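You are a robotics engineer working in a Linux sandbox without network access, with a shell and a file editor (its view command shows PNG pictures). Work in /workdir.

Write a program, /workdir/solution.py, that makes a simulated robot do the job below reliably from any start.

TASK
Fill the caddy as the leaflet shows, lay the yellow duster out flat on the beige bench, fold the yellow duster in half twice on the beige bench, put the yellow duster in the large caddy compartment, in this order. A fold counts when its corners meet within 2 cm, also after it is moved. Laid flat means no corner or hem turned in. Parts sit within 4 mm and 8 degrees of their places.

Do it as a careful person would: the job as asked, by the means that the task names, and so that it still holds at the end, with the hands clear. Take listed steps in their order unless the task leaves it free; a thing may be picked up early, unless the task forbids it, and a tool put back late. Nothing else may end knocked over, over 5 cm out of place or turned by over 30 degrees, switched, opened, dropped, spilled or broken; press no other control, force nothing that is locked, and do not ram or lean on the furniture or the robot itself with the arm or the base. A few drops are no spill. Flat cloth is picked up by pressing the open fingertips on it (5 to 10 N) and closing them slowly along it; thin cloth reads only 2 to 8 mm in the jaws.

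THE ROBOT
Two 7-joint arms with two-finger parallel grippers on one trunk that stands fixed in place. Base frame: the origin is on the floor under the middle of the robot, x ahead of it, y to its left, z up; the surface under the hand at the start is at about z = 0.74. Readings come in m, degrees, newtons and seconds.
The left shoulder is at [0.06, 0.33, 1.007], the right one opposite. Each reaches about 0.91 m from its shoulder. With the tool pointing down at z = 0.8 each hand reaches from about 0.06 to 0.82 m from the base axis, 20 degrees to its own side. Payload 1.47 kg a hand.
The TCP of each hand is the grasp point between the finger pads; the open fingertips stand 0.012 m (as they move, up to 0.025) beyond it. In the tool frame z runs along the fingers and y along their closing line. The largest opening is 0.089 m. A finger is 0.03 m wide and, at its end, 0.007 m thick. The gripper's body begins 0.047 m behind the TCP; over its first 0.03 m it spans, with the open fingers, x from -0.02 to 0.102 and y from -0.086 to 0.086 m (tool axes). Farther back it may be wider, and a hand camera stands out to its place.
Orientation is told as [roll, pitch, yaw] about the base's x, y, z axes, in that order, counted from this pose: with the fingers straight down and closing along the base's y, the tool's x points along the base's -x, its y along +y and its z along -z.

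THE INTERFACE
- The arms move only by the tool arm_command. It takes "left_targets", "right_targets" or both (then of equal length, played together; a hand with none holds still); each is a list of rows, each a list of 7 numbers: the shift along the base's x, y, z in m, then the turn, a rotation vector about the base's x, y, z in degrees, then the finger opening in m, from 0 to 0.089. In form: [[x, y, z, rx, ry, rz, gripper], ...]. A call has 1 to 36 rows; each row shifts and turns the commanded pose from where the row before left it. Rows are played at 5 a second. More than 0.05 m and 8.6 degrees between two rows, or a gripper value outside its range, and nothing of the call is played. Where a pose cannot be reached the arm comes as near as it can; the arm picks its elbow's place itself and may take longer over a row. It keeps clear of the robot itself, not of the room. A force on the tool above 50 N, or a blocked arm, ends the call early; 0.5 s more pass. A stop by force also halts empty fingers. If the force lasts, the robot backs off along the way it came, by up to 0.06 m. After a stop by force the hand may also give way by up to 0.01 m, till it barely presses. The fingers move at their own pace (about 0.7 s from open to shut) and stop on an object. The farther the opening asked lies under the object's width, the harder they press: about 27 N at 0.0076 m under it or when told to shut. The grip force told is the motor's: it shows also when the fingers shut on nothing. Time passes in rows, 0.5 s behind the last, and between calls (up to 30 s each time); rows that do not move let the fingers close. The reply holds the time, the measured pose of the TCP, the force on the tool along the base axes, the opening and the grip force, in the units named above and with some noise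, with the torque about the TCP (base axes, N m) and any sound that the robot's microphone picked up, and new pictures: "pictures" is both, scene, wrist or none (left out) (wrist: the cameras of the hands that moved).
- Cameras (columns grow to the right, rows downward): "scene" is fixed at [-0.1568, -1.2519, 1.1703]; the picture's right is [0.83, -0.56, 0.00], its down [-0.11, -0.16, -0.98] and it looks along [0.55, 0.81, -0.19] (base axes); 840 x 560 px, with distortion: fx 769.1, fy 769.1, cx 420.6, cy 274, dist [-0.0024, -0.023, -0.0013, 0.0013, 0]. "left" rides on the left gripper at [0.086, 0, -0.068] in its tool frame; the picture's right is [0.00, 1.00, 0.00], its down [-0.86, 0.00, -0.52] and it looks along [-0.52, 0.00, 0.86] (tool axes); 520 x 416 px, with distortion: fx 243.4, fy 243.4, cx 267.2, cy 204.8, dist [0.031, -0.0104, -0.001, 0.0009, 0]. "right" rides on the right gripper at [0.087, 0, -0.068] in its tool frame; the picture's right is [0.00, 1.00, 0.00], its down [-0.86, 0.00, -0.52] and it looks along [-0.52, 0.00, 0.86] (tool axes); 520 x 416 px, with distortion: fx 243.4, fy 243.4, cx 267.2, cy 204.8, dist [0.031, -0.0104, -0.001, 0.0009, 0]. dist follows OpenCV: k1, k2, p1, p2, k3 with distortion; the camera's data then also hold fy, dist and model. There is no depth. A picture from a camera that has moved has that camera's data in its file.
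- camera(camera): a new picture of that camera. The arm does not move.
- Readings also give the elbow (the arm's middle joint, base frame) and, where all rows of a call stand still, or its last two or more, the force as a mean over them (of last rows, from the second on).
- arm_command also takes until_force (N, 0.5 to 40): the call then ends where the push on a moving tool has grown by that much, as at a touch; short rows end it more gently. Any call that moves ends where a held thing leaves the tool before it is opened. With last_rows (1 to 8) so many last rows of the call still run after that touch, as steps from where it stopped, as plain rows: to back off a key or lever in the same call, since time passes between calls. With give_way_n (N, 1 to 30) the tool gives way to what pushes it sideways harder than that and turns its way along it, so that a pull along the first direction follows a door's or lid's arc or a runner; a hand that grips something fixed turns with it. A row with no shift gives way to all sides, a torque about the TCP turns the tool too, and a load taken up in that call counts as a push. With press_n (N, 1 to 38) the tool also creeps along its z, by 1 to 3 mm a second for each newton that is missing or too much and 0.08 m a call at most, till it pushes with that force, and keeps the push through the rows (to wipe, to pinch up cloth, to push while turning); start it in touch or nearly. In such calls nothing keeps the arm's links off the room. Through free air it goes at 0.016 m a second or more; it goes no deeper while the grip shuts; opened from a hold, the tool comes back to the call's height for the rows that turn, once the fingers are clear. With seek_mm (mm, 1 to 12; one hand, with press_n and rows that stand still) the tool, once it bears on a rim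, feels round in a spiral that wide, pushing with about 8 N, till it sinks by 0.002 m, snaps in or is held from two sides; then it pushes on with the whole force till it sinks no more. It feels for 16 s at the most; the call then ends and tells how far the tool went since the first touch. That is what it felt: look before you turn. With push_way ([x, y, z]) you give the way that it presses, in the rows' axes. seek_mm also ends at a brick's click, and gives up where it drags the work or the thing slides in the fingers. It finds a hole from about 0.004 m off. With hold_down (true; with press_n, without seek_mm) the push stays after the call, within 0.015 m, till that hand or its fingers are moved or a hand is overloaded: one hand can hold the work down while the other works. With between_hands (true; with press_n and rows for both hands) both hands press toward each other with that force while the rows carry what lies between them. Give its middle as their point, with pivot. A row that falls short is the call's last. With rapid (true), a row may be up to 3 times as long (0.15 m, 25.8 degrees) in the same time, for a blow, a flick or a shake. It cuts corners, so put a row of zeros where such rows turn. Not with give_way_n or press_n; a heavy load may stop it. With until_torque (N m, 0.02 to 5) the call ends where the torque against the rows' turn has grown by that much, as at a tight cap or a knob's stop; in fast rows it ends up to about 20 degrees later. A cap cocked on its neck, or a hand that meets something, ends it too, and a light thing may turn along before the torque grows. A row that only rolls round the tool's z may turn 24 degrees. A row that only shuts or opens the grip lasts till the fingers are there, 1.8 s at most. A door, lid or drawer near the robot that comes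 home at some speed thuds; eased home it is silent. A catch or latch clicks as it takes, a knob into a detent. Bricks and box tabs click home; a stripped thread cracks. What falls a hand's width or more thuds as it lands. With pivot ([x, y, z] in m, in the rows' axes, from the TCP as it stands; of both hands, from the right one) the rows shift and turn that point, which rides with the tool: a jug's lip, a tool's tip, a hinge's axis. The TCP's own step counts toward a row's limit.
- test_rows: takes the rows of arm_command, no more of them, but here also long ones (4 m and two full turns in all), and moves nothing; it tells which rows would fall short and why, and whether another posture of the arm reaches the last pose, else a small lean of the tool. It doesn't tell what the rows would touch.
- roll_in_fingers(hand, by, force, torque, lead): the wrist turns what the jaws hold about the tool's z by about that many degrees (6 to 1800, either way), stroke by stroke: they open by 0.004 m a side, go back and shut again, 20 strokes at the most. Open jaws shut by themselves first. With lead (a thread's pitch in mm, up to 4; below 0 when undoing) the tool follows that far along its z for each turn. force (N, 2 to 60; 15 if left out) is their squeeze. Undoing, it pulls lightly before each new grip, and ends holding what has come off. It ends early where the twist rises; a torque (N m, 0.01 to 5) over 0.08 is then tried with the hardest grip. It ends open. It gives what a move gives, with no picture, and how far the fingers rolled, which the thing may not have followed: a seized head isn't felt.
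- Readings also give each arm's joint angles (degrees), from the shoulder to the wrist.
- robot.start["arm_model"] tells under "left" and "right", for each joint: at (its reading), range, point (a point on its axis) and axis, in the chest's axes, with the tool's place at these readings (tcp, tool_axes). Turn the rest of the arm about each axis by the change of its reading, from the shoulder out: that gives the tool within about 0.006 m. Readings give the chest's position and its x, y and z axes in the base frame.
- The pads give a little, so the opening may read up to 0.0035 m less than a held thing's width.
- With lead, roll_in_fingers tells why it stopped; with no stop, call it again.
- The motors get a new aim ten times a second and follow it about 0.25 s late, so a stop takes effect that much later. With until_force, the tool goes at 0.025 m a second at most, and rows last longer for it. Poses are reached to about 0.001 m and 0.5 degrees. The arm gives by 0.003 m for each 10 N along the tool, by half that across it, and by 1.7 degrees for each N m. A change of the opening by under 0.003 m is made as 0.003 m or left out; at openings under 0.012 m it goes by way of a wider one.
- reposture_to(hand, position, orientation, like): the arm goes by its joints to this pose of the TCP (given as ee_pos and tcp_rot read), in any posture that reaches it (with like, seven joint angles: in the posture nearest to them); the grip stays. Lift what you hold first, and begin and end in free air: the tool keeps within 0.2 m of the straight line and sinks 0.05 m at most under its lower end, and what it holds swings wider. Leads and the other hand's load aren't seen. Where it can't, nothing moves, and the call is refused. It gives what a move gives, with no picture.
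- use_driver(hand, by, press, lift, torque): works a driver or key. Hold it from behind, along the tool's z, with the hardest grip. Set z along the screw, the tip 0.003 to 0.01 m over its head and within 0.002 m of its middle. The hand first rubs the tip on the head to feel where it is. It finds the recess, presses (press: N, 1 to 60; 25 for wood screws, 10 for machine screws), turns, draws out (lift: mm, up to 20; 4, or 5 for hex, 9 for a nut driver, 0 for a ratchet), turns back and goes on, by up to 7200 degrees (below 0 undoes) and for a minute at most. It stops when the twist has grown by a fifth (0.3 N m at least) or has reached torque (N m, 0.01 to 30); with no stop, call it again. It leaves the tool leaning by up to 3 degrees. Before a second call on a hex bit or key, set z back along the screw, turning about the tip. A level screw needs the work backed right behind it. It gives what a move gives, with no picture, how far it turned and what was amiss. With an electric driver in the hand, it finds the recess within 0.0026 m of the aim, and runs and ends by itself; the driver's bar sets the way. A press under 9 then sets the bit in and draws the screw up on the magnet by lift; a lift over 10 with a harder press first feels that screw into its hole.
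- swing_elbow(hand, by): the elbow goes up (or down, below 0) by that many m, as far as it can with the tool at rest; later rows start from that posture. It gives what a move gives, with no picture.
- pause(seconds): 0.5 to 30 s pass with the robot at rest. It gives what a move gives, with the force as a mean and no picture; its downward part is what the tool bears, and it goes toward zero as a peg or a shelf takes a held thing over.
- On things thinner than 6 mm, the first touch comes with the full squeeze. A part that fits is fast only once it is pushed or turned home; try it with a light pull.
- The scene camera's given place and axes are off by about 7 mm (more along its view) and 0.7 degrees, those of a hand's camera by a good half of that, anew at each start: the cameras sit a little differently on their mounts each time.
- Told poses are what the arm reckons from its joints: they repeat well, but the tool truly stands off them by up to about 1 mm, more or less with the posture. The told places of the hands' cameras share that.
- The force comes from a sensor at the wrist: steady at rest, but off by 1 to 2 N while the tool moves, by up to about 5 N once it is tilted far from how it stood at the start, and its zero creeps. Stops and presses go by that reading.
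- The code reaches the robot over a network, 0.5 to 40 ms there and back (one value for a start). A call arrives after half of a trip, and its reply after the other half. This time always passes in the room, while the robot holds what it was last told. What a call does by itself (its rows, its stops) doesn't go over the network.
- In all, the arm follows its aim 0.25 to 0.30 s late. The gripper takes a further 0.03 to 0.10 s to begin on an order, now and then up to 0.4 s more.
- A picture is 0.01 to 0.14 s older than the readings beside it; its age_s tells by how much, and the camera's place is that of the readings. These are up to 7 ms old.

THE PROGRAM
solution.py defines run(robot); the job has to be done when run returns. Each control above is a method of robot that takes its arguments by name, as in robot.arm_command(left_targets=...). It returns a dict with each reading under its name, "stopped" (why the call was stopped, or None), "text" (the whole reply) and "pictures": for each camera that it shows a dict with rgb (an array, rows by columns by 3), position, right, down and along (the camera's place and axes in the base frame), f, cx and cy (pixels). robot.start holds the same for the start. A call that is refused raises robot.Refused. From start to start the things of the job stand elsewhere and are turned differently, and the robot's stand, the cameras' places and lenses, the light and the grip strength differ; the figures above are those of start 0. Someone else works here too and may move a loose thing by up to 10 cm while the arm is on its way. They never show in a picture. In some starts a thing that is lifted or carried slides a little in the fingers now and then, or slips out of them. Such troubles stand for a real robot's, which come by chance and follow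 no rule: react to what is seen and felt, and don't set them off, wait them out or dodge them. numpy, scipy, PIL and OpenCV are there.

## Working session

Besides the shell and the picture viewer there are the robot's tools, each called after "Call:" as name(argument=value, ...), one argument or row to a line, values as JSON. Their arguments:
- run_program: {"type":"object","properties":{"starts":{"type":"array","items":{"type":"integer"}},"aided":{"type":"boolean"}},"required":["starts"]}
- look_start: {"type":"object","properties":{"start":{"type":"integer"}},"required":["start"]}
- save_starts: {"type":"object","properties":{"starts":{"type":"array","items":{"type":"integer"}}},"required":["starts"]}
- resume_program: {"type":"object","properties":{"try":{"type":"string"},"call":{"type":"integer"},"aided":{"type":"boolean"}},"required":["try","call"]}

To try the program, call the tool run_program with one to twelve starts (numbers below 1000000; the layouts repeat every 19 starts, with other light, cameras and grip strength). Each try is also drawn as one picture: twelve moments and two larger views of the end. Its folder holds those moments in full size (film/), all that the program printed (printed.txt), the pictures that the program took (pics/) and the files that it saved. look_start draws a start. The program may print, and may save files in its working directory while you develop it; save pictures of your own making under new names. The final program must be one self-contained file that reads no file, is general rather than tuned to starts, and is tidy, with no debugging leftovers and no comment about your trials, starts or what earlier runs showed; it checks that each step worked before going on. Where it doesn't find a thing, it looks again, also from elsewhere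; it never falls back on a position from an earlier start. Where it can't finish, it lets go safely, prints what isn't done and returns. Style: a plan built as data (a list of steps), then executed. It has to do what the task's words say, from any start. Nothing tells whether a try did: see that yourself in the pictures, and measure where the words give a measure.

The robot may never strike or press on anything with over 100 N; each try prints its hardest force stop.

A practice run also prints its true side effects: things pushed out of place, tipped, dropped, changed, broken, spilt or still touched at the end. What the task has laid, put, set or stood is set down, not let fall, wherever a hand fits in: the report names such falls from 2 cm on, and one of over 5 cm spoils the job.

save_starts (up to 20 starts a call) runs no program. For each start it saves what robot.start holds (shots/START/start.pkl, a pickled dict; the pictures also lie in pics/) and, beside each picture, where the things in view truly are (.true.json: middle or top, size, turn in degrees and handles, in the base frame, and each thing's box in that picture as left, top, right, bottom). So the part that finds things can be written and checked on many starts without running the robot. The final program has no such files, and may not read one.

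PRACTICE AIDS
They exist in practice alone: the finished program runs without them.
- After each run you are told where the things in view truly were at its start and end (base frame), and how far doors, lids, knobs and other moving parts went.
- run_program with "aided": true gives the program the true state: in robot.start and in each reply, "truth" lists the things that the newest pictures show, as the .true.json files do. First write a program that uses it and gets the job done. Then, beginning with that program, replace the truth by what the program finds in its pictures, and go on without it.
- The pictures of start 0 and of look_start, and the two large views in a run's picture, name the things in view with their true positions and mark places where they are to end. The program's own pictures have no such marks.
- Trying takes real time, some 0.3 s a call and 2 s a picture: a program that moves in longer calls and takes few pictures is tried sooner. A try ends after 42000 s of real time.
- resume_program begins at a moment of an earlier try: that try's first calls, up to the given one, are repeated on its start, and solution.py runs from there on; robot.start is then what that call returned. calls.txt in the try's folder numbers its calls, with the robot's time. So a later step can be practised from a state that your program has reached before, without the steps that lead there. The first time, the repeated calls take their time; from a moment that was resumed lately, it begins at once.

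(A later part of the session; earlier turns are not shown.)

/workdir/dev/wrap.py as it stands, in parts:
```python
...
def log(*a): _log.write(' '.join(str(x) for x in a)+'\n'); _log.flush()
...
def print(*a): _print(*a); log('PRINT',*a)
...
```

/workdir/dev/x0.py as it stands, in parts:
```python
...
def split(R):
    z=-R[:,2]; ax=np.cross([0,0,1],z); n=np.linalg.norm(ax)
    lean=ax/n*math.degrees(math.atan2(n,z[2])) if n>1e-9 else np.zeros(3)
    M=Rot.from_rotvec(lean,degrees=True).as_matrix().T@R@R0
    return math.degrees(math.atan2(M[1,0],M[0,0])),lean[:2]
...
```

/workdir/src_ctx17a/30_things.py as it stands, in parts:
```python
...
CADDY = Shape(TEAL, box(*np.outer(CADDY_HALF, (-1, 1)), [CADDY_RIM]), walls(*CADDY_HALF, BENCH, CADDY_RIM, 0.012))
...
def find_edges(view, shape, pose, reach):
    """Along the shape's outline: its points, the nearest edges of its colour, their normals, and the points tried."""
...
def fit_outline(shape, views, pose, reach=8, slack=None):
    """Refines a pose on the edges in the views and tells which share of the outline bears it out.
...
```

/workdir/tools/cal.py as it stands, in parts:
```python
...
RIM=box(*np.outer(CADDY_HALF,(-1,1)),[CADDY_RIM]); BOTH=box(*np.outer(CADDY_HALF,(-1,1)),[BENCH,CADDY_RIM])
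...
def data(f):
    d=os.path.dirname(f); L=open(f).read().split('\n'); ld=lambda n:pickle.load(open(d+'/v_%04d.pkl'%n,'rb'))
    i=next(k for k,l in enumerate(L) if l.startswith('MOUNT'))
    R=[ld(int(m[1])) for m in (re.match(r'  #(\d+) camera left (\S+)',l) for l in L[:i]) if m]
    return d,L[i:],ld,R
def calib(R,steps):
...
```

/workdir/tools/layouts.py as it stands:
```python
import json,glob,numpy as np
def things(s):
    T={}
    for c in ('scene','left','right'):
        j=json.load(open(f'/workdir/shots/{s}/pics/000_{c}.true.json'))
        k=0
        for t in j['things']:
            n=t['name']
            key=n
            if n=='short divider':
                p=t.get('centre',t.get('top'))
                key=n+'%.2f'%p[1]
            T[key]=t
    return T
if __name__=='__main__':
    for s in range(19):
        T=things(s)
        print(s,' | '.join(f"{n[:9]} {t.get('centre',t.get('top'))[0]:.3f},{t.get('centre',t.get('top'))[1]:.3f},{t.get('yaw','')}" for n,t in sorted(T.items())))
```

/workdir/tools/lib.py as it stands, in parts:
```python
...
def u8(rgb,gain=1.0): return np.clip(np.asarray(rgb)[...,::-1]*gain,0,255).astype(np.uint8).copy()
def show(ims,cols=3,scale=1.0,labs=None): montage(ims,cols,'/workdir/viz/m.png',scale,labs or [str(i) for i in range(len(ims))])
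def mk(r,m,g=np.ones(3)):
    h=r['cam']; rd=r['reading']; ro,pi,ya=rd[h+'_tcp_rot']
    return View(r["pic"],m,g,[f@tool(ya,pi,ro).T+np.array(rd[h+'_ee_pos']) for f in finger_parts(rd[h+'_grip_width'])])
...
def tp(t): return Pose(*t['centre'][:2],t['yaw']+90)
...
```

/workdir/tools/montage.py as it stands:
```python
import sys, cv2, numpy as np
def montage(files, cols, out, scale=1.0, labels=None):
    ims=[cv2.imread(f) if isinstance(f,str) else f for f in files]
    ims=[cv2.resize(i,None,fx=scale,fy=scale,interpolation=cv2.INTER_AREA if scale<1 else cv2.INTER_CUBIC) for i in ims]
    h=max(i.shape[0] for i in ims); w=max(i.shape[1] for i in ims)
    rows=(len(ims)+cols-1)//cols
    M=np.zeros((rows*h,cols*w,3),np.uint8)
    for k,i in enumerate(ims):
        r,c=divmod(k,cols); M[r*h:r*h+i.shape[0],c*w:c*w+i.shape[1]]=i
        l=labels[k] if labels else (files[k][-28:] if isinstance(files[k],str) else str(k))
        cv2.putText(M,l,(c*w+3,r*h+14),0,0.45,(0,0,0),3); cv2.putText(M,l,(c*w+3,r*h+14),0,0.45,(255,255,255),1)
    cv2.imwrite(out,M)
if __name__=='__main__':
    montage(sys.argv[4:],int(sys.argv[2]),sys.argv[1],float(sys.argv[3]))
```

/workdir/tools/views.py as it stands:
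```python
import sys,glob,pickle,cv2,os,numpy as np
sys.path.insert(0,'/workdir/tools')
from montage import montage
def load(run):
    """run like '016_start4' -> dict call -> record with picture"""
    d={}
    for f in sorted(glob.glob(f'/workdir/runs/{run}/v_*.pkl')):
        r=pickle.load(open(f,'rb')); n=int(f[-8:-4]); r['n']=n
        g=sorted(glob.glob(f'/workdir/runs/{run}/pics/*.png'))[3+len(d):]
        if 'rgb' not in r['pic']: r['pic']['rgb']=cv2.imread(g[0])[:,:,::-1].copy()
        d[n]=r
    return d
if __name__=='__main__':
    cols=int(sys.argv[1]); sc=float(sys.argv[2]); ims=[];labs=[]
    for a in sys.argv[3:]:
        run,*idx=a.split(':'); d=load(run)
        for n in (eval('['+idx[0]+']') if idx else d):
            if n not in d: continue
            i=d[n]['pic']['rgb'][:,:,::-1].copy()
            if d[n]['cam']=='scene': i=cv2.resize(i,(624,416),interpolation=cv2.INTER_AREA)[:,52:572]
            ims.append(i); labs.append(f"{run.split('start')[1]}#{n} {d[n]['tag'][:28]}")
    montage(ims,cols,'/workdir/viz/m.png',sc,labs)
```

```bash
cd /workdir && cat src/50_scene.py src/90_plan.py; ls runs | tail -20; ls runs/097* | head -20
```

```text
# ---------------------------------------------------------------- keeping track of the kit

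class Scene:
    """Where the caddy, the rack and the parts stand or lie, as last seen by the left hand's camera."""

    def __init__(self, hands):
        self.hands = hands
        self.caddy = self.rack = None
        self.where, self.fallen = {}, {}
        self.cloth = np.zeros((0, 3))

    @property
    def edge(self):
        """The x of the bench's near edge."""
        return self.rack.x - RACK_FROM_EDGE

    def edge_gap(self, points):
        """How far the points lie within the bench's near edge and left end."""
        return np.minimum(points[:, 0] - self.edge, self.rack.y + RACK_FROM_END - points[:, 1])

    def bench(self, step):
        """Points on the bench between its near edge and the leaflet."""
        return self.rack.world(grid((0.065, RACK_FROM_END - 0.48), (0.195, 0.48), step, BENCH))

    def in_caddy(self, points):
        return np.all(abs(self.caddy.local(points)[..., :2]) < CADDY_HALF, -1)

    def ground(self, point):
        """The point on the bench or on the caddy's floor under the given one."""
        return at(point, CADDY_FLOOR if self.in_caddy(point) else BENCH)

    def home(self, part):
        return self.caddy.then(part.home)

    def slot(self, part):
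        """The pose of a divider in the rack."""
        return self.rack.then(RACK_PLACES[DIVIDERS.index(part)])

    def forget(self, part):
        self.where.pop(part, None)
        self.fallen.pop(part, None)

    def bodies(self, skip):
        return [pose.world(part.shape.body) for part, pose in {**self.where, **self.fallen}.items() if part is not skip]

    def obstacles(self, skip=None):
        return np.concatenate([self.rack.world(LEAFLET), self.rack.world(RACK_BODY), self.caddy.world(CADDY.body),
                               *self.bodies(skip)])

    def free_spots(self, obstacles):
        """The roomiest places on the bench and in the large compartment that are well within reach."""
        spots, chosen = self.bench(0.01).reshape(-1, 3), []
        room = np.minimum(cKDTree(obstacles[:, :2]).query(spots[:, :2])[0], self.edge_gap(spots) + 0.01)
        reach = np.linalg.norm((spots - SHOULDER[LEFT])[:, :2], axis=1)
        merit = np.minimum(room, 0.09) - 0.2 * np.maximum(abs(reach - 0.45) - 0.1, 0) - 0.02 * reach
        merit[(room < 0.04) | self.in_caddy(spots) & (self.caddy.local(spots)[:, 1] < 0)] = -1
        while len(chosen) < 6 and merit.max() > -1:
            chosen.append(self.ground(spots[merit.argmax()]))
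            merit[np.linalg.norm(spots - chosen[-1], axis=1) < 0.07] = -1
        return chosen

    def note_cloth(self, views):
        """Notes where the duster may be: all of the bench beside the caddy that looks yellow or is not seen."""
        points = self.bench(0.012).reshape(-1, 3)
        yellow, count = level_map(views, lambda view: yellowness(view, points), points)
        points = points[((yellow > 0.45) | (count == 0)) & (self.rack.local(points)[:, 1] < -0.17)]
        self.cloth = np.concatenate([points + UP * height for height in (0.005, 0.02, 0.035)])

    def uncovered(self, views, spot=None, skip=None):
        """The views without the loose parts that stand nearer to the camera than the spot."""
        return [view.without([pose.world(part.shape.body) for part, pose in {**self.where, **self.fallen}.items()
                              if part in LOOSE and part is not skip and
                              (spot is None or norm((pose.centre - view.eye)[:2]) < norm((spot - view.eye)[:2]))])
                for view in views]

    def find_caddy(self, views):
        """Finds the caddy where it was, or else by its colour; what stands in it goes along."""
        views = self.uncovered(views)
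        pose, support = fit_outline(CADDY, views, self.caddy, 5) if self.caddy else (None, 0)
        rough = support < 0.9 and search(CADDY, views, (0.6, 0.35), (0.3, 0.45))
        if rough:
            fits = [fit_outline(CADDY, views, rough.then(Pose(0, y, 0)), 14) for y in np.linspace(-0.08, 0.08, 9)]
            pose, support = max((pose, support), *fits, key=lambda fit: fit[1] + 0.05 * (fit[0] is pose))
        log('caddy',len(views),round(support,2))  #DEV
        if support < (0.7 if self.caddy else 0.4):
            return False
        self.where.update({part: pose.then(self.caddy.sees(its_pose))
                           for part, its_pose in self.where.items() if self.in_caddy(its_pose.centre)})
        self.caddy = pose
        return True

    def calibrate(self, views):
        """Learns how the camera sits on the hand: from the caddy's rim, then from its foot as well."""
        for shape, reach in ((CADDY, 14), (CADDY_AND_FOOT, 3)):
            self.caddy, _ = fit_outline(shape, views, self.caddy, reach, slack=(0.004, 0.4))
            log('calib',len(views),round(_,2))  #DEV

    def find_rack(self, views):
        self.rack = search_rack(views, (self.caddy.x - 0.16, self.caddy.y), (0.2, 0.3))
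        if self.rack:
            self.hands.walls = vec(self.edge + BENCH_DEPTH, self.rack.y + RACK_FROM_END + 0.015)
            self.where.update((part, self.slot(part)) for part in DIVIDERS)
        return self.rack is not None

    def confirm(self, part, views, guesses, reach):
        """Notes the part's refined pose if it is seen standing at about one of the guesses."""
        fits = [fit_outline(part.shape, self.uncovered(views, pose.centre, part), pose, reach) for pose in guesses]
        pose, support = max(fits, key=lambda fit: fit[1])
        log('follow',part.name,len(views),round(support,2),pose,terr(part,pose))  #DEV
        if support > part.shape.least_support:
            self.where[part] = pose
        return support > part.shape.least_support

    def follow(self, part, views, reach=5):
        """Refines the part's pose if it is seen standing at about its last known place."""
        return self.confirm(part, views, [self.where[part]], reach)

    def find(self, part, views):
        """Searches the bench for a loose part that stands."""
        if part is not PAD and PAD in self.where:
            views = [view.without([self.where[PAD].world(SPONGE.body)]) for view in views]
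        pose = search(part.shape, views, (self.rack.x + 0.03, self.rack.y - 0.12), (0.2, 0.42))
        if pose is None:
            return False
        pose.lift = self.ground(pose.centre)[2] - BENCH
        pose, support = fit_outline(part.shape, views, pose, 5)
        if support > 0.4:
            self.where[part] = white_side_back(views, pose) if part is PAD else pose
        return support > 0.4

    def locate(self, part, views, region):
        """How the part lies in the region, whichever way up; or None."""
        others = [self.rack.world(LEAFLET), self.caddy.world(CADDY_LABEL), *self.bodies(part)]
        views = [view.without(others) for view in views]
        return Locator(part.shape, views, self.caddy, self.bench(0.015).reshape(-1, 3)).find(region)

    def study(self, part, near, views=()):
        """Looks closely at a part near a point, and notes how it stands or lies; tells whether it is there."""
        self.forget(part)
        shape, views = part.shape, [*self.close_ups(near, (180, 100, 260, 30, 330)), *views]
        self.find_caddy(views)
        lie = self.locate(part, views, grid(near, (0.08, 0.08), 0.004, BENCH))
        if lie is None:
            return False
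        log('STUDY',part.name,tlie(part,lie))  #DEV
        heights = (self.ground(lie.middle)[2], RACK_TOP, *[CADDY_FLOOR] * (part in DIVIDERS))
        guesses = [replace(standing(shape, lie), lift=height - shape.foot) for height in heights]
        if stance_of(shape, lie, 7 if shape.round else 20)[0] == 0 and self.confirm(part, views, guesses, 8):
            return True
        stance, axes = stance_of(shape, lie, 7)
        rests = [resting(shape, axes, at(lie.middle, height)) for height in heights if stance is not None]
        self.fallen[part] = next((rest for rest in rests if abs(rest.middle[2] - lie.middle[2]) < 0.006), lie)
        return True

    def close_ups(self, target, wrists):
        """Pictures of the target from several sides, each given by its angle to the arm's outward direction."""
        out = self.hands.arm[LEFT].outward(target)
        views = [self.hands.look_at(LEFT, target, out + wrist, 35, 0.3) for wrist in wrists]
        return [view for view in views if view]

    def look_around(self):
        """Yields pictures of the caddy and the rack from all sides that the arm can get to."""
        for x, y, z, wrist, pitch in ((-0.05, -0.22, 1.1, 80, 10), (-0.22, -0.15, 1.15, 60, 10),
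                                      (0.03, 0, 1.05, 170, 10), (-0.18, 0, 1.2, 170, 31),
                                      (-0.05, 0.12, 1.08, 250, 10), (-0.22, 0.15, 1.15, 300, 10)):
            eye = at(self.caddy.centre + vec(x, y, 0), z)
            eye[1] = min(eye[1], self.hands.walls[1] - 0.05)
            axes = tool(self.hands.arm[LEFT].outward(eye) + wrist, pitch)
            if self.hands.posture(LEFT, eye - axes @ CAMERA_IN_TOOL, axes) is not None:
                yield self.hands.look_from(LEFT, eye - axes @ CAMERA_IN_TOOL, axes)

    def look_for_caddy(self):
        """Looks down from places high over the bench until the caddy is found; gives the last picture."""
        views = []
        for x, y in ((0.46, 0.33), (0.5, 0.1), (0.56, 0.3)):
            views.append(self.hands.look_from(LEFT, vec(x, y, 1.15), tool(180, CAMERA_TILT)))
            if self.find_caddy(views):
                return views[-1]
        raise Trouble("the caddy was not found")

    def survey(self):
        """Finds the caddy, the rack and the parts."""
        overview = self.look_for_caddy()
        self.hands.balance(LEFT, overview, self.caddy.world(grid((-0.02, -0.22), (0.12, 0.05), 0.005, BENCH)))
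        views = [self.hands.look(LEFT)]
        for view in self.look_around():
            views.append(view)
            if len(views) >= 3 and not self.rack:
                self.calibrate(views)
                self.find_rack(views)
        self.calibrate(views)
        views = [view.blank() for view in views]
        if not self.find_rack(views):
            raise Trouble("the rack with the dividers was not found")
        log('MOUNT',self.hands.mount[LEFT].tolist(),self.caddy,self.rack)  #DEV
        self.note_cloth(views)
        for part in [part for part in LOOSE if not self.find(part, views)]:
            self.hunt(part)

    def hunt(self, wanted):
        """Looks for a part from all sides, then farther off; other loose parts that have moved are found too."""
        self.hands.rise(LEFT)
        self.hands.grip([LEFT], OPEN)
        views = list(self.look_around())
        if not self.find_caddy(views):
            views.append(self.look_for_caddy())
        self.note_cloth(views)
        moved = [part for part in LOOSE if part in self.where and not self.follow(part, views)]
        for part in moved:
            self.forget(part)
        slotted = wanted in DIVIDERS and self.confirm(wanted, views, [self.slot(wanted), self.home(wanted)], 4)
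        for part in moved if slotted else [wanted, *moved]:
            for x, y in ((0, 0), (0, -0.42), (-0.04, 0.15)):
                if y:
                    views += self.close_ups(self.rack.world((x, y, BENCH)), (180, 90, 300))
                lie = self.locate(part, views, self.bench(0.006))
                if lie and self.study(part, lie.middle, views):
                    break
            else:
                raise Trouble(f"the {part.name} was not found")

    def read_label(self, part):
        """Walks round a bottle until an edge of its label shows well; gives the pictures taken."""
        views, out = [], self.hands.arm[LEFT].outward(self.where[part].centre)
        for wrist in (180, 90, 270, 30, 330, 135, 225):
            view = self.hands.look_at(LEFT, at(self.where[part].centre, BENCH + 0.07), out + wrist, 40, 0.3)
            if view and self.follow(part, [view], 8):
                views.append(view)
                self.follow(part, views)
                pose = self.where[part]
                pose.yaw, strength = label_yaw(part.shape, self.uncovered(views, pose.centre, part), pose)
                if strength > 0.5 and len(views) > 1:
                    break
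        if len(views) < 2:
            raise Lost(f"the {part.name} is not where it was")
        return views


# ---------------------------------------------------------------- the job

@dataclass
class Step:
    """One step of the job. Its action checks its own result; if that fails, the job goes back to the step named."""
    name: str
    action: Callable
    again_from: str = None


def make_plan(scene, packer, folder):
    survey, spread = "find the kit", "lay the duster out flat"
    return [Step(survey, scene.survey, again_from=survey),
            *[Step(f"put the {part.name} in its place", partial(packer.fit, part)) for part in KIT],
            Step("check the filled caddy", packer.review),
            Step(spread, folder.spread, again_from=spread),
            Step("fold the duster in half", folder.halve, again_from=spread),
            Step("fold the duster in half again", folder.quarter, again_from=spread),
            Step("put the duster in the large compartment", folder.stow, again_from=spread),
            Step("check the caddy once more", packer.review)]


def execute(plan, retries=5):
    """Works through the plan; gives the steps that are not done."""
    names, index = [step.name for step in plan], 0
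    while index < len(plan):
        try:
            log('STEP',names[index])  #DEV
            plan[index].action()
            index += 1
        except Trouble as trouble:
            print(f"Could not {names[index]}: {trouble}.")
            if plan[index].again_from is None or retries == 0:
                break
            index, retries = names.index(plan[index].again_from), retries - 1
    return names[index:]


def run(robot):
    hands = Hands(robot)
    scene = Scene(hands)
    hands.park(RIGHT)
    undone = execute(make_plan(scene, Packer(hands, scene), Folder(hands, scene)))
    for hand in HANDS:
        with suppress(Trouble):
            hands.let_go(hand)
            hands.park(hand)
    print("Not done: " + "; ".join(undone) + "." if undone else "The job is done.")
093_start549
093_start552
093_start553
093_start554
094_start541
095_start541
096_start570
096_start571
096_start572
096_start573
096_start574
096_start575
096_start576
096_start577
096_start578
096_start579
097_start570
097_start574
097_start576
097_start577
runs/097_start570:
calls.txt
film
film.png
log.txt
pics
printed.txt
solution.py
v_0004.pkl
v_0005.pkl
v_0008.pkl
v_0011.pkl
v_0014.pkl
v_0017.pkl
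v_0020.pkl
v_0023.pkl
v_0027.pkl
v_0029.pkl
v_0034.pkl
v_0037.pkl
```

```bash
cd /workdir && ls runs | wc -l; ls runs | awk -F_ '{print $1}' | uniq -c | tail -40 | tr '\n' ' '; echo; for d in runs/*; do [ -f $d/log.txt ] && [ -n "$(ls $d/v_*.pkl 2>/dev/null | head -1)" ] && echo $d; done | awk -F'[/_]' '{print $2}' | uniq -c | tr '\n' ' '; echo; grep -n "SITS\|MOUNT\|calib" runs/097_start574/log.txt | head -30; ls dev; cat tools/b.sh; cat tools/cal.py; df -h . | tail -1
```

```text
311
      1 054       1 055       1 056       1 057       6 058       1 059       1 060       1 061      12 062       1 063      12 064      10 065       6 066      10 067       1 068       1 069       1 070       9 071       8 072       1 073       6 074       2 075       6 079       1 080       1 081      10 082       6 083      10 084       8 085      10 087      10 088      12 089      10 090      12 091       1 092       8 093       1 094       1 095      10 096       4 097 
      4 016       1 017       6 018       2 019       2 021       6 022       8 023       6 024       6 025       6 026       1 027       1 029       1 030       1 031       1 032       1 033       1 034       1 035       1 036       1 037       1 038       1 039       1 040       1 043       1 044       1 045       4 046       1 048       1 049       1 050       1 051       6 052       1 053       1 054       1 055       1 056       1 057       6 058       1 059       1 060       1 061      12 062       1 063      12 064      10 065       6 066      10 067       1 068       1 069       1 070       8 072       1 073       6 074       6 079       1 080       1 081      10 082       6 083      10 084       7 085      10 087      12 089      10 090      12 091       8 093       1 094       1 095       4 097 
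14:calib 3 0.95
15:calib 3 0.83
28:calib 7 1.0
29:calib 7 0.93
30:MOUNT [-0.0007954077103737093, 0.0020693053208903703, 0.0008560724941240768, -0.10208593843834926, -0.394393861721986, -0.1565905906159383] (614.1,351.7,0.79) (460.1,359.2,0.00)
83:SITS long divider (0.3,-0.5,-0.27) true (-0.0,-0.2,-1.00)
134:SITS far short divider (0.2,0.4,-0.01) true (-0.8,-0.6,0.00)
185:SITS near short divider (0.7,1.0,-179.94) true (0.2,0.6,-180.00)
231:SITS sponge (0.1,-1.3,-0.25) true (0.0,-1.5,-1.00)
297:SITS cream cleaner (-0.3,-1.3,-0.62) true (-0.8,-2.7,-1.00)
350:SITS glass spray (0.2,-0.8,-0.53) true (-0.6,-3.9,-1.00)
364:SITS sponge (-0.2,-1.6,-0.44) true (0.0,-1.5,-1.00)
367:SITS cream cleaner (-0.3,-1.4,-0.61) true (-0.8,-2.7,-1.00)
370:SITS glass spray (0.3,-2.1,-0.61) true (-0.6,-3.9,-1.00)
710:SITS sponge (-0.3,-1.9,-0.52) true (0.0,-1.5,-1.00)
713:SITS cream cleaner (-0.4,-1.4,-0.61) true (-0.8,-2.7,-1.00)
716:SITS glass spray (0.2,-2.1,-0.61) true (-0.6,-3.9,-1.00)
arm.py
c.py
d.py
e.py
explore_base.py
f.py
g.py
h.py
k.py
m.py
p.py
r.py
s.py
t.py
wrap.py
x0.py
#!/bin/bash
# b.sh [experiment file] : development build
cd /workdir; cat src/*.py $@ dev/arm.py dev/wrap.py > solution.py; python -m py_compile solution.py && rm -rf __pycache__
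"""calibration variants: prints the mount of each, against a reference fitted on true poses"""
from lib import *
import lib,re,os
RIM=box(*np.outer(CADDY_HALF,(-1,1)),[CADDY_RIM]); BOTH=box(*np.outer(CADDY_HALF,(-1,1)),[BENCH,CADDY_RIM])
def lg(*a):
    if a[0]=='caddy': lib.last=a[2]
lib.log=lg
def data(f):
    d=os.path.dirname(f); L=open(f).read().split('\n'); ld=lambda n:pickle.load(open(d+'/v_%04d.pkl'%n,'rb'))
    i=next(k for k,l in enumerate(L) if l.startswith('MOUNT'))
    R=[ld(int(m[1])) for m in (re.match(r'  #(\d+) camera left (\S+)',l) for l in L[:i]) if m]
    return d,L[i:],ld,R
def calib(R,steps):
    mount=np.zeros(6); s=Scene(None); CADDY.outline=RIM
    s.find_caddy([mk(R[0],mount)]); H=Hands.__new__(Hands); H.gains={LEFT:np.ones(3)}
    H.balance(LEFT,mk(R[0],mount),s.caddy.world(grid((-0.02, -0.22), (0.12, 0.05), 0.005, BENCH))); g=H.gains[LEFT]
    V=[mk(r,mount,g) for r in R[1:]]
    for o,n,reach,sl in steps:
        CADDY.outline=o; s.caddy,su=fit_outline(CADDY,V[:n],s.caddy,reach,sl)
    CADDY.outline=RIM
    return mount,g,s.caddy,su,V
A,B=(0.004,0.4),(0.003,0.3)
VAR={'rim':[(RIM,3,14,A),(RIM,9,14,B)],'old':[(BOTH,3,14,A),(BOTH,9,14,B)],'rim2':[(RIM,3,14,A),(RIM,9,14,B),(RIM,9,3,B)],'mix':[(RIM,3,14,A),(RIM,9,14,B),(BOTH,9,3,B)]}
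if __name__=='__main__':
  for f in sorted(glob.glob('/workdir/runs/'+sys.argv[1]+'/log.txt')):
    d,L,ld,R=data(f)
    for k,st in VAR.items():
        m,g,c,su,V=calib(R,st); print(d[-3:],len(V),k.ljust(4),np.round(m*[1e3,1e3,1e3,1,1,1],2),c,round(su,2))
/dev/vda        252G   21G   61G  25% /
```

```bash
cd /workdir && cat dev/dev.py 2>/dev/null | head -120; cat tools/judge.py
```

```text
"""judge.py < lines: start caddy(x y yaw) long(x y yaw) short short spray cleaner sponge, then 12 corner numbers (mm, deg)"""
import sys,numpy as np
from itertools import combinations
for l in sys.stdin:
    v=np.array(l.split(),float)
    if not len(v): continue
    P=v[1:22].reshape(7,3); C=v[22:].reshape(4,3)
    want=np.array([(0,-46),(-34,-101),(34,-101),(68,-100.3),(0,-100.3),(-68,-100.3)])
    best=None
    for d in np.arange(-.5,.51,.1):
        a=np.radians(P[0,2]+90+d); R=np.array([[np.cos(a),-np.sin(a)],[np.sin(a),np.cos(a)]])
        e=np.linalg.norm((P[1:,:2]-P[0,:2])@R-want,axis=1)
        if best is None or e[:3].sum()<best[:3].sum(): best=e
    ang=np.abs((P[4:,2]-P[0,2]+180)%360-180)
    print(int(v[0]),'parts mm',np.round(best,1),'deg',ang.max(),'corners mm',round(max(np.linalg.norm(a-b) for a,b in combinations(C,2)),1))
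```

```bash
cd /workdir && cat dev/wrap.py | head -90; cat tools/lib.py | head -50
```

```text
import pickle as _pk, time as _tm, sys as _sys, traceback as _tb
np.set_printoptions(precision=4,suppress=True,linewidth=200)
_log=open('log.txt','w')
def log(*a): _log.write(' '.join(str(x) for x in a)+'\n'); _log.flush()
_print=print
def print(*a): _print(*a); log('PRINT',*a)
TRUTH={}
Pose.__repr__=lambda p:f"({p.x*1000:.1f},{p.y*1000:.1f},{wrap(p.yaw):.2f}"+(f",z{p.lift*1000:.0f})" if abs(p.lift)>1e-4 else ")")
def tpose(n): t=TRUTH.get(n); return Pose(*t['centre'][:2],t['yaw']+90) if t else Pose(0,0,0)
def terr(part,pose):
    """true pose seen from the given one"""
    ns={'long divider':['long divider'],'sponge':['pink sponge'],'cream cleaner':['cream cleaner bottle'],'glass spray':['glass spray bottle']}.get(part.name,['short divider0','short divider1'])
    return min((replace(pose,lift=0).sees(tpose(n)) for n in ns),key=lambda p:norm(p.centre))
def tnames(part): return {'long divider':['long divider'],'sponge':['pink sponge'],'cream cleaner':['cream cleaner bottle'],'glass spray':['glass spray bottle']}.get(part.name,['short divider0','short divider1'])
def tslide(part,held):
    ts=[TRUTH[n] for n in tnames(part) if n in TRUTH]
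    if not ts: return ''
    t=max(ts,key=lambda t:t['centre'][2]); d=held.sees(Pose(*t['centre'][:2],t['yaw']+90))
    return f"{replace(d,lift=0)} dz{(t['centre'][2]+t['size'][2]/2-held.lift-part.shape.top)*1000:.0f} tilt{t.get('tilt')}"
class _Rec:
    def __init__(s,r): s._r=r; s.start={"arm_model":ARM,**r.start}; s.Refused=r.Refused; s.n=0; s.last={}; s.t0=_tm.time(); s.clock=0; s.note(r.start)
    def note(s,r):
        k=0
        for t in r.get('truth') or []:
            n=t['name']
            if n=='short divider': n+=str(k); k+=1
            TRUTH[n]=t
    def __getattr__(s,name):
        f=getattr(s._r,name)
        def call(**kw):
            r=f(**kw); s.n+=1; s.note(r); s.clock=r.get('clock',s.clock)
            fr=_sys._getframe(1); names=[]
            while fr and len(names)<3:
                n=fr.f_code.co_name
                if n not in ('play','move','go','look','shift','<module>','<lambda>','run','_run','<listcomp>','<genexpr>') and fr.f_code.co_filename==call.__code__.co_filename: names.append(n)
                fr=fr.f_back
            tag='<'.join(names)
            if name=='camera':
                p=r['pictures'][kw['camera']]
                _pk.dump({'tag':tag,'cam':kw['camera'],'truth':r.get('truth'),'reading':{k:v for k,v in getattr(s,'last',{}).items() if k not in('pictures','text')},'pic':dict(p)},open(f'v_{s.n:04d}.pkl','wb'))
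                log(f'  #{s.n} camera {kw["camera"]} {tag}')
            elif name=='test_rows': log(f'  #{s.n} test {tag}',[str(v)[:110] for k,v in r.items() if 'short' in k])
            else:
                s.last=r
                hs=[h for h in HANDS if h+'_targets' in kw or kw.get('hand')==h] or HANDS
                ex=[l[:150] for l in r['text'].split('\n') if not l.startswith(('clock','left_','right_','chest')) and 'joints allow' not in l]
                log(f'  #{s.n} {s.clock:.0f}s/{_tm.time()-s.t0:.0f} {tag}',*[f"{h[0]}:{np.array(r[h+'_ee_pos'])} {np.array(r[h+'_tcp_rot'])} F{np.array(r[h+'_wrist_force'])} T{np.array(r[h+'_torque'])} w{r[h+'_grip_width']} j{np.round(r[h+'_joint angles']).astype(int).tolist()}".replace('  ',' ') for h in hs],*ex)
            return r
        return call
_run=run
def run(robot):
    try: _run(_Rec(robot))
    except Exception as e: log(_tb.format_exc()); print("CRASH",repr(e))
def tcloth():
    t=TRUTH.get('yellow duster')
    if not t: return ''
    C=np.array(t['own_corners']); g=[round(norm(C[i]-C[j])*1000) for i,j in ((0,1),(1,2),(2,3),(3,0),(0,2),(1,3))]
    return f"open {t['lies_open']} top {t['top_z']} gaps {g} at {np.round(C.mean(0)[:2],3)} z {[int(z*1000-741) for z in C[:,2]]}"
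def tnear(p):
    t=TRUTH.get('yellow duster')
    if not t: return ''
    d=np.linalg.norm((np.array(t['own_corners'])-p)[:,:2],axis=1); return f"c{d.argmin()}:{d.min()*1000:.0f}"
Pinch.__repr__=lambda p:f"({p.point[0]:.3f},{p.point[1]:.3f},{wrap(p.yaw):.0f})"
def peek(H,tag,cam='scene'):
    H.robot.camera(camera=cam); t=TRUTH.get('yellow duster')
    if t: C=np.array(t['own_corners']); log('PEEK',tag,tcloth().split(' at ')[0],np.round((C-vec(*C.mean(0)[:2],0.741))*1000).astype(int).tolist())
def tin(H,part,grip,tag):
    H.look(LEFT); ts=[TRUTH[n] for n in tnames(part) if n in TRUTH]
    if not ts: return
    mid=part.shape.middle; c=grip.holding(mid,H.place(LEFT),H.axes(LEFT))
    t=min(ts,key=lambda t:norm(c-t['centre'])); d=(np.array(t['centre'])-c)@H.axes(LEFT)*1000
    yaw=wrap(t['yaw']+90-bearing((H.axes(LEFT)@grip.axes.T)[:,0]))
    log('INHAND',part.name,tag,np.round(d,1),'yaw',round(yaw),'tilt',t.get('tilt'),'w',H.width(LEFT),H.squeeze(LEFT),'BIG' if norm(d)>3.5 or t.get('tilt',0)>2 else '')
def tlie(part,lie):
    ts=[TRUTH[n] for n in tnames(part) if n in TRUTH]
    if not ts: return ''
    t=min(ts,key=lambda t:norm(lie.middle-t['centre']))
    return f"at {np.round(lie.middle,3)} err {np.round((lie.middle-t['centre'])*1000,1)} tilt {math.degrees(math.acos(np.clip(lie.axes[2,2],-1,1))):.0f}/{t['tilt']}"
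def tcurl():
    t=TRUTH.get('yellow duster')
    if not t: return ''
    C=np.array(t['own_corners']); return [int(C[np.argmax(C@d),2]*1000-741) for d in DIAGONALS],t['lies_open']
import glob,sys,pickle,json
for _f in sorted(glob.glob('/workdir/src/*.py')): exec(compile(open(_f).read(),_f,'exec'))
sys.path.insert(0,'/workdir/tools')
from montage import montage
from views import load
from layouts import things as layout
np.set_printoptions(precision=4,suppress=True,linewidth=180)
def u8(rgb,gain=1.0): return np.clip(np.asarray(rgb)[...,::-1]*gain,0,255).astype(np.uint8).copy()
def show(ims,cols=3,scale=1.0,labs=None): montage(ims,cols,'/workdir/viz/m.png',scale,labs or [str(i) for i in range(len(ims))])
def mk(r,m,g=np.ones(3)):
    h=r['cam']; rd=r['reading']; ro,pi,ya=rd[h+'_tcp_rot']
    return View(r["pic"],m,g,[f@tool(ya,pi,ro).T+np.array(rd[h+'_ee_pos']) for f in finger_parts(rd[h+'_grip_width'])])
def err(p,t): return f"({(p.x-t['centre'][0])*1000:.1f},{(p.y-t['centre'][1])*1000:.1f},{wrap(p.yaw-t['yaw']-90):.1f})" if p else None
def tp(t): return Pose(*t['centre'][:2],t['yaw']+90)
def history(run,names=None):
    """prints the changes of the true poses over a run"""
    last={}
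    for n,r in load(run).items():
        k=0
        for t in r['truth'] or []:
            nm=t['name']
            if nm=='short divider': nm+=str(k); k+=1
            if 'centre' not in t or nm in('yellow duster',) or (names and nm not in names): continue
            v=(t['centre'],t.get('yaw'),t.get('tilt'))
            if last.get(nm)!=v: print(n,r['tag'][:24],nm,*v)
            last[nm]=v
def log(*a): pass
terr=tlie=lambda *a:''
```

```bash
cd /workdir && cat > tools/bias.py <<'E'
import glob,re,numpy as np,sys
rows={}
for f in sorted(glob.glob('/workdir/runs/0[89]*/log.txt')):
    last={}
    for l in open(f):
        m=re.match(r'SITS (sponge|cream cleaner|glass spray) \((.*?)\) true \((.*?)\)',l)
        if m: last[m[1]]=(np.array(m[2].split(','),float),np.array(m[3].split(','),float))
    for k,(a,b) in last.items(): rows.setdefault(k,[]).append((f.split('/')[-2],a,b))
for k,r in rows.items():
    A=np.array([x[1] for x in r]);B=np.array([x[2] for x in r])
    print(k,len(r)); print(' measured mean',A.mean(0).round(2),'sd',A.std(0).round(2)); print(' true mean',B.mean(0).round(2),'sd',B.std(0).round(2)); print(' true-meas mean',(B-A).mean(0).round(2),'sd',(B-A).std(0).round(2))
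    d=np.hypot(B[:,0],B[:,1]); dm=np.hypot(A[:,0],A[:,1])
    print(' true dist pct',np.percentile(d,[50,80,90,95,100]).round(1),'meas',np.percentile(dm,[50,80,90,95,100]).round(1))
    for i in np.argsort(-d)[:5]: print('   ',r[i][0],A[i],B[i])
E
python tools/bias.py
```

```text
sponge 63
 measured mean [-0.26 -0.15 -0.06] sd [0.46 1.05 0.25]
 true mean [0.42 0.07 0.13] sd [0.66 1.17 0.49]
 true-meas mean [0.68 0.21 0.19] sd [0.66 0.53 0.45]
 true dist pct [1.1 1.7 2.  2.2 3.3] meas [1.  1.5 1.8 1.9 2.3]
    090_start527 [ 0.2   1.7  -0.37] [-0.2  3.3  0. ]
    089_start508 [ 0.7   1.2  -0.06] [2.5 1.1 1. ]
    090_start528 [0.5  1.6  0.03] [0.1 2.5 0. ]
    089_start513 [0.5  0.6  0.16] [1.8 1.3 1. ]
    089_start518 [-0.1   1.1  -0.26] [1.8 1.3 0. ]
cream cleaner 63
 measured mean [ 0.24 -0.04 -0.27] sd [0.6  0.8  1.68]
 true mean [ 0.33  0.05 -0.33] sd [0.84 1.1  1.66]
 true-meas mean [ 0.09  0.1  -0.07] sd [0.71 0.64 0.6 ]
 true dist pct [1.2 2.  2.3 2.4 3. ] meas [0.8 1.3 1.7 1.9 2.2]
    089_start518 [0.5  1.4  0.54] [2.  2.3 1. ]
    097_start574 [-0.4  -1.4  -0.61] [-0.8 -2.7 -1. ]
    091_start541 [ 1.4  -1.3   1.62] [ 2.  -1.7  2. ]
    089_start508 [-0.    1.9  -4.59] [ 0.7  2.3 -4. ]
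    090_start528 [0.   0.6  0.23] [-0.7  2.3  0. ]
glass spray 61
 measured mean [ 0.57 -0.08  0.09] sd [0.71 0.68 1.48]
 true mean [ 0.3   0.12 -0.49] sd [0.91 1.03 1.62]
 true-meas mean [-0.27  0.2  -0.58] sd [0.69 0.72 0.78]
 true dist pct [1.2 1.8 1.9 2.2 3.9] meas [0.8 1.5 1.8 2.  2.2]
    097_start574 [ 0.2  -2.1  -0.61] [-0.6 -3.9 -1. ]
    089_start510 [ 1.    0.8  -0.59] [ 1.9  2.5 -1. ]
    087_start342 [-1.5  -0.1  -0.75] [-2.8 -0.7 -2. ]
    093_start547 [ 2.2  -0.2  -5.28] [ 2.2  0.3 -6. ]
    089_start516 [ 0.1   1.3  -1.25] [-0.5  2.1 -2. ]
```

```bash
cd /workdir && sed -n 322,372p runs/097_start574/log.txt | cut -c1-170
```

```text
  #232 camera left tin<close_on<take
INHAND glass spray gripped [ 0.3  0.9 -0.8] yaw 1 tilt 0 w 0.0256 28.0 
  #233 309s/281 lift_off<take<fit l:[0.3697 0.5144 0.9113] [ -0.2 -0.3 -33. ] F[-0.1 -0.2 -1.7] T[ 0.02 -0.02 0. ] w0.0256 j[-32, -17, 1, 144, 1, 53, 116]
LOAD glass spray 1.7 -1.7
  #234 310s/282 lift_off<take<fit l:[0.3696 0.514 1.0022] [ 0.1 -0.1 -33. ] F[ 0.1 0. -1.8] T[-0.01 0.01 0.01] w0.0256 j[-32, -23, 1, 133, 0, 69, 116]
  #235 camera left tin<fit<execute
INHAND glass spray lifted [ 0.3  0.9 -0.6] yaw 1 tilt 1 w 0.0256 28.0 
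  #236 314s/286 travel<fit<execute l:[0.6826 0.2497 1.0045] [ -0.1  0. 150.4] F[ 0.  0.1 -1.6] T[-0.02 -0.01 0.02] w0.0256 j[7, 32, 1, 66, 0, 81, -22]
  #237 315s/287 sight_caddy<put<fit l:[0.6821 0.2503 0.9848] [ -0.1  0. 150.5] F[-0.1 -0.1 -2. ] T[ 0.02 -0.03 0.01] w0.0256 j[7, 32, 1, 70, 0, 78, -22]
  #238 camera left sight_caddy<put<fit
caddy 1 1.0
  #239 316s/289 sink<put<fit l:[0.6832 0.2493 0.9536] [ -0.1  0.1 150.5] F[-0.1 0.1 -1.6] T[-0.02 -0.03 0.01] w0.0256 j[7, 32, 1, 74, -1, 73, -22]
  #240 317s/289 lower<sink<put l:[0.6829 0.2495 0.9527] [ -0.1  0. 150.5] F[ 0.1 0. -1.8] T[-0.01 0.  0.01] w0.0256 j[7, 32, 1, 74, -1, 73, -22]
  #241 322s/295 lower<sink<put l:[0.6832 0.2498 0.8849] [ -0.1  0. 150.5] F[ 0.2 -0.3 -1.5] T[0.05 0.01 0.02] w0.0256 j[7, 35, 1, 82, -1, 63, -22] stopped in row 26 (left
  #242 camera left tin<release<put
INHAND glass spray down [ 0.2  0.9 -0.9] yaw 1 tilt 1 w 0.0256 27.7 
  #243 324s/297 grip<release<put l:[0.6833 0.2498 0.885 ] [ -0.1  0. 150.5] F[-0.3 0.  0.6] T[ 0.01 -0.06 0.01] w0.0376 j[7, 35, 1, 82, -1, 63, -22]
  #244 325s/297 release<put<fit l:[0.6831 0.2494 0.9247] [ -0.1  0. 150.5] F[ 0. -0.2 0.1] T[ 0.03 -0.02 0.01] w0.0376 j[7, 33, 1, 78, -1, 69, -22]
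  #245 326s/298 release<put<fit l:[0.6829 0.2494 1.0054] [ 0.  -0.1 150.5] F[-0.6 -0.2 0.5] T[ 0.02 -0.11 0.01] w0.0888 j[7, 33, 1, 66, -1, 82, -22]
  #246 328s/299 travel<look_from<look_at l:[0.64  0.1751 0.9782] [-0.1 -0.1 59.9] F[-0.4 -0.3 -0.3] T[ 0.05 -0.07 0.02] w0.0888 j[14, 26, 2, 81, -1, 73, -105]
  #247 329s/300 wait<look_from<look_at l:[0.6401 0.1751 0.9781] [-0.1 -0.1 60. ] F[ 0. -0.1 -0.1] T[ 0.01 -0.01 0.02] w0.0888 j[14, 26, 2, 81, -1, 73, -104]
  #248 camera left look_from<look_at<close_ups
  #249 334s/304 travel<look_from<look_at l:[0.64  0.3237 0.9777] [ -0.1  0. -60.1] F[-0.3 -0.2 0.1] T[ 0.03 -0.07 0.01] w0.0888 j[2, 21, -2, 88, 1, 71, 120]
  #250 335s/304 wait<look_from<look_at l:[0.64  0.3236 0.9776] [ -0.1  0. -60.2] F[-0.3 -0.2 0.4] T[ 0.03 -0.06 0.02] w0.0888 j[2, 21, -2, 88, 1, 71, 120]
  #251 camera left look_from<look_at<close_ups
caddy 2 0.91
follow glass spray 2 0.52 (682.6,248.0,0.53,z3) (0.4,0.0,-0.53)
label 1.85
SITS glass spray (0.2,-0.8,-0.53) true (-0.6,-3.9,-1.00)
STEP check the filled caddy
  #252 336s/306 grip<review<execute l:[0.64  0.3236 0.9777] [ -0.1  0. -60.2] F[-0.1 -0.1 0.3] T[ 0.01 -0.03 0.01] w0.0888 j[2, 21, -2, 88, 1, 71, 120]
  #253 341s/309 travel<look_from<look_at l:[0.5715 0.1735 0.9776] [ 0. 0. 60.] F[-0.4 0.3 0.1] T[-0.05 -0.07 0.02] w0.0888 j[16, 12, 2, 100, 0, 68, -103]
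  #254 342s/310 wait<look_from<look_at l:[0.5717 0.1735 0.9775] [ 0.  0. 60.1] F[-0.3 0.2 0.1] T[-0.03 -0.04 0.01] w0.0888 j[16, 12, 2, 100, 0, 68, -103]
  #255 camera left look_from<look_at<close_ups
  #256 345s/312 travel<look_from<look_at l:[0.6995 0.2356 0.9772] [ -0.2 -0.1 171.5] F[-0.2 0. -0.2] T[-0.02 -0.05 0.01] w0.0888 j[9, 38, 0, 63, 0, 80, 0]
  #257 346s/312 wait<look_from<look_at l:[0.6993 0.2352 0.9775] [ 0.  -0.1 171.5] F[-0.2 0.2 -0.1] T[-0.03 -0.04 0.02] w0.0888 j[9, 37, 0, 63, 0, 80, 0]
  #258 camera left look_from<look_at<close_ups
  #259 349s/315 travel<look_from<look_at l:[0.5712 0.3228 0.9777] [ 0.  0. -60.] F[ 0. -0.2 -0.2] T[ 0.02 -0.02 0.01] w0.0888 j[4, 8, -4, 106, 0, 66, 120]
  #260 350s/315 wait<look_from<look_at l:[0.5713 0.323 0.9778] [ 0.  0. -60.1] F[-0.2 -0.3 0.1] T[ 0.03 -0.03 0.01] w0.0888 j[4, 8, -4, 106, 0, 66, 120]
  #261 camera left look_from<look_at<close_ups
caddy 3 0.98
follow sponge 3 0.99 (546.9,246.8,0.17,z3) (1.1,1.2,-0.17)
SITS sponge (-0.2,-1.6,-0.44) true (0.0,-1.5,-1.00)
follow cream cleaner 3 0.9 (614.6,247.8,-0.01,z3) (0.4,0.2,0.01)
label 1.0
SITS cream cleaner (-0.3,-1.4,-0.61) true (-0.8,-2.7,-1.00)
follow glass spray 3 0.64 (683.0,247.8,0.07,z3) (-0.0,0.2,-0.07)
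label 1.74
SITS glass spray (0.3,-2.1,-0.61) true (-0.6,-3.9,-1.00)
STEP lay the duster out flat
  #262 351s/317 grip<see<spread l:[0.5713 0.323 0.9777] [ 0.  0. -60.1] F[ 0. -0.1 0.1] T[ 0.  -0.01 0.02] w0.0888 j[4, 8, -4, 106, 0, 66, 120]
```

```bash
cd /workdir && cat > tools/bias2.py <<'E'
from cal import *
d,L,ld,R=data('/workdir/runs/097_start574/log.txt')
m,g,c,su,V=calib(R,[(RIM,3,14,A),(BOTH,3,3,A),(RIM,9,14,A),(BOTH,9,3,A)])
print(m,c,su)
ns=[int(x[1]) for x in (re.match(r'  #(\d+) camera left (\S+)',l) for l in L) if x and 'close_ups' in x[2]]
print(ns)
ims=[]
for n in ns:
    r=ld(n); v=mk(r,m,g); t={t['name']:t for t in r['truth']}
    if 'caddy' not in t: continue
    p,s=fit_outline(CADDY,[v],tp(t['caddy']),5)
    print(n,t['caddy']['centre'],t['caddy']['yaw'],p,round(s,2))
    if n in ns[-8:-3]:
        im=u8(v.rgb); pts,ed,no,_=find_edges(v,CADDY,p,2)
        im=cv2.resize(im,None,fx=2,fy=2,interpolation=cv2.INTER_CUBIC)
        for e in ed: cv2.circle(im,tuple(np.rint(e*2+.5).astype(int).tolist()),1,(0,0,255),-1)
        ims.append(im)
show(ims[:4],2,0.9)
E
cd tools && python bias2.py
```

```text
[-0.0008  0.0021  0.0008 -0.1063 -0.3949 -0.1599] Pose(x=np.float64(0.6141287489743729), y=np.float64(0.35167910575569894), yaw=np.float64(0.7886058316914678), lift=0.0) 0.9297392841361025
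[56, 59, 62, 94, 97, 100, 132, 135, 138, 166, 169, 172, 210, 213, 216, 248, 251, 255, 258, 261, 533, 536, 539]
56 [0.615, 0.352, 0.765] -89.0 Pose(x=np.float64(0.6142519513641552), y=np.float64(0.3511338704675368), yaw=np.float64(0.732691637519707), lift=0.0) 1.0
59 [0.615, 0.352, 0.765] -89.0 Pose(x=np.float64(0.6147209943282897), y=np.float64(0.3515338315054847), yaw=np.float64(0.7083070921612791), lift=0.0) 1.0
62 [0.615, 0.352, 0.765] -89.0 Pose(x=np.float64(0.6145150630473261), y=np.float64(0.35139013856366735), yaw=np.float64(0.7106438547064868), lift=0.0) 1.0
94 [0.615, 0.352, 0.765] -89.0 Pose(x=np.float64(0.6143762683392869), y=np.float64(0.3499374486842205), yaw=np.float64(0.7059068511609087), lift=0.0) 0.91
97 [0.615, 0.352, 0.765] -89.0 Pose(x=np.float64(0.6147037555872046), y=np.float64(0.35134086526543507), yaw=np.float64(0.6050278455209446), lift=0.0) 1.0
100 [0.615, 0.352, 0.765] -89.0 Pose(x=np.float64(0.6146459588900235), y=np.float64(0.3511663160882652), yaw=np.float64(0.6828283706114333), lift=0.0) 1.0
132 [0.614, 0.351, 0.765] -89.0 Pose(x=np.float64(0.6130092461553391), y=np.float64(0.34849418405611104), yaw=np.float64(0.5869889772626132), lift=0.0) 0.98
135 [0.614, 0.351, 0.765] -89.0 Pose(x=np.float64(0.6137647426086157), y=np.float64(0.349662307760307), yaw=np.float64(0.5928868228382181), lift=0.0) 1.0
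138 [0.614, 0.351, 0.765] -89.0 Pose(x=np.float64(0.6134938919828399), y=np.float64(0.3494901307507244), yaw=np.float64(0.5741192695275387), lift=0.0) 1.0
166 [0.614, 0.351, 0.765] -89.0 Pose(x=np.float64(0.6129038618445826), y=np.float64(0.3484893441291277), yaw=np.float64(0.5842840988032013), lift=0.0) 0.99
169 [0.614, 0.351, 0.765] -89.0 Pose(x=np.float64(0.6138507255438874), y=np.float64(0.3493722194338312), yaw=np.float64(0.642478266065399), lift=0.0) 1.0
172 [0.614, 0.351, 0.765] -89.0 Pose(x=np.float64(0.6130552776455646), y=np.float64(0.34941803161199275), yaw=np.float64(0.5567591497152576), lift=0.0) 0.95
210 [0.614, 0.351, 0.765] -89.0 Pose(x=np.float64(0.6131400255354099), y=np.float64(0.34826455306723064), yaw=np.float64(0.7042385245211673), lift=0.0) 0.91
213 [0.614, 0.351, 0.765] -89.0 Pose(x=np.float64(0.6140728347432859), y=np.float64(0.3494339596971273), yaw=np.float64(0.6112665976374766), lift=0.0) 0.96
216 [0.614, 0.351, 0.765] -89.0 Pose(x=np.float64(0.6135682208084985), y=np.float64(0.34944757519901365), yaw=np.float64(0.6747828228516879), lift=0.0) 0.89
248 [0.614, 0.351, 0.765] -89.0 Pose(x=np.float64(0.613444568712301), y=np.float64(0.3481397647030424), yaw=np.float64(0.5624130835563496), lift=0.0) 0.72
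251 [0.614, 0.351, 0.765] -89.0 Pose(x=np.float64(0.6137656148536536), y=np.float64(0.34907023391089403), yaw=np.float64(0.6300885202896428), lift=0.0) 0.78
255 [0.614, 0.351, 0.765] -89.0 Pose(x=np.float64(0.6133598547262632), y=np.float64(0.3482956483884502), yaw=np.float64(0.6997100462360878), lift=0.0) 0.82
258 [0.614, 0.351, 0.765] -89.0 Pose(x=np.float64(0.6141808212000057), y=np.float64(0.34955489228639064), yaw=np.float64(0.6082355443728601), lift=0.0) 0.96
261 [0.614, 0.351, 0.765] -89.0 Pose(x=np.float64(0.6137746255054295), y=np.float64(0.3494350669584737), yaw=np.float64(0.6741068855192941), lift=0.0) 0.8
533 [0.614, 0.351, 0.765] -89.0 Pose(x=np.float64(0.6131657112098768), y=np.float64(0.34851111221516934), yaw=np.float64(0.7140666612370433), lift=0.0) 0.83
536 [0.614, 0.351, 0.765] -89.0 Pose(x=np.float64(0.6137902637473096), y=np.float64(0.3497717364054905), yaw=np.float64(0.6074622131044494), lift=0.0) 0.96
539 [0.614, 0.351, 0.765] -89.0 Pose(x=np.float64(0.6139879556643396), y=np.float64(0.3495058707104743), yaw=np.float64(0.6813662986708124), lift=0.0) 0.81
```

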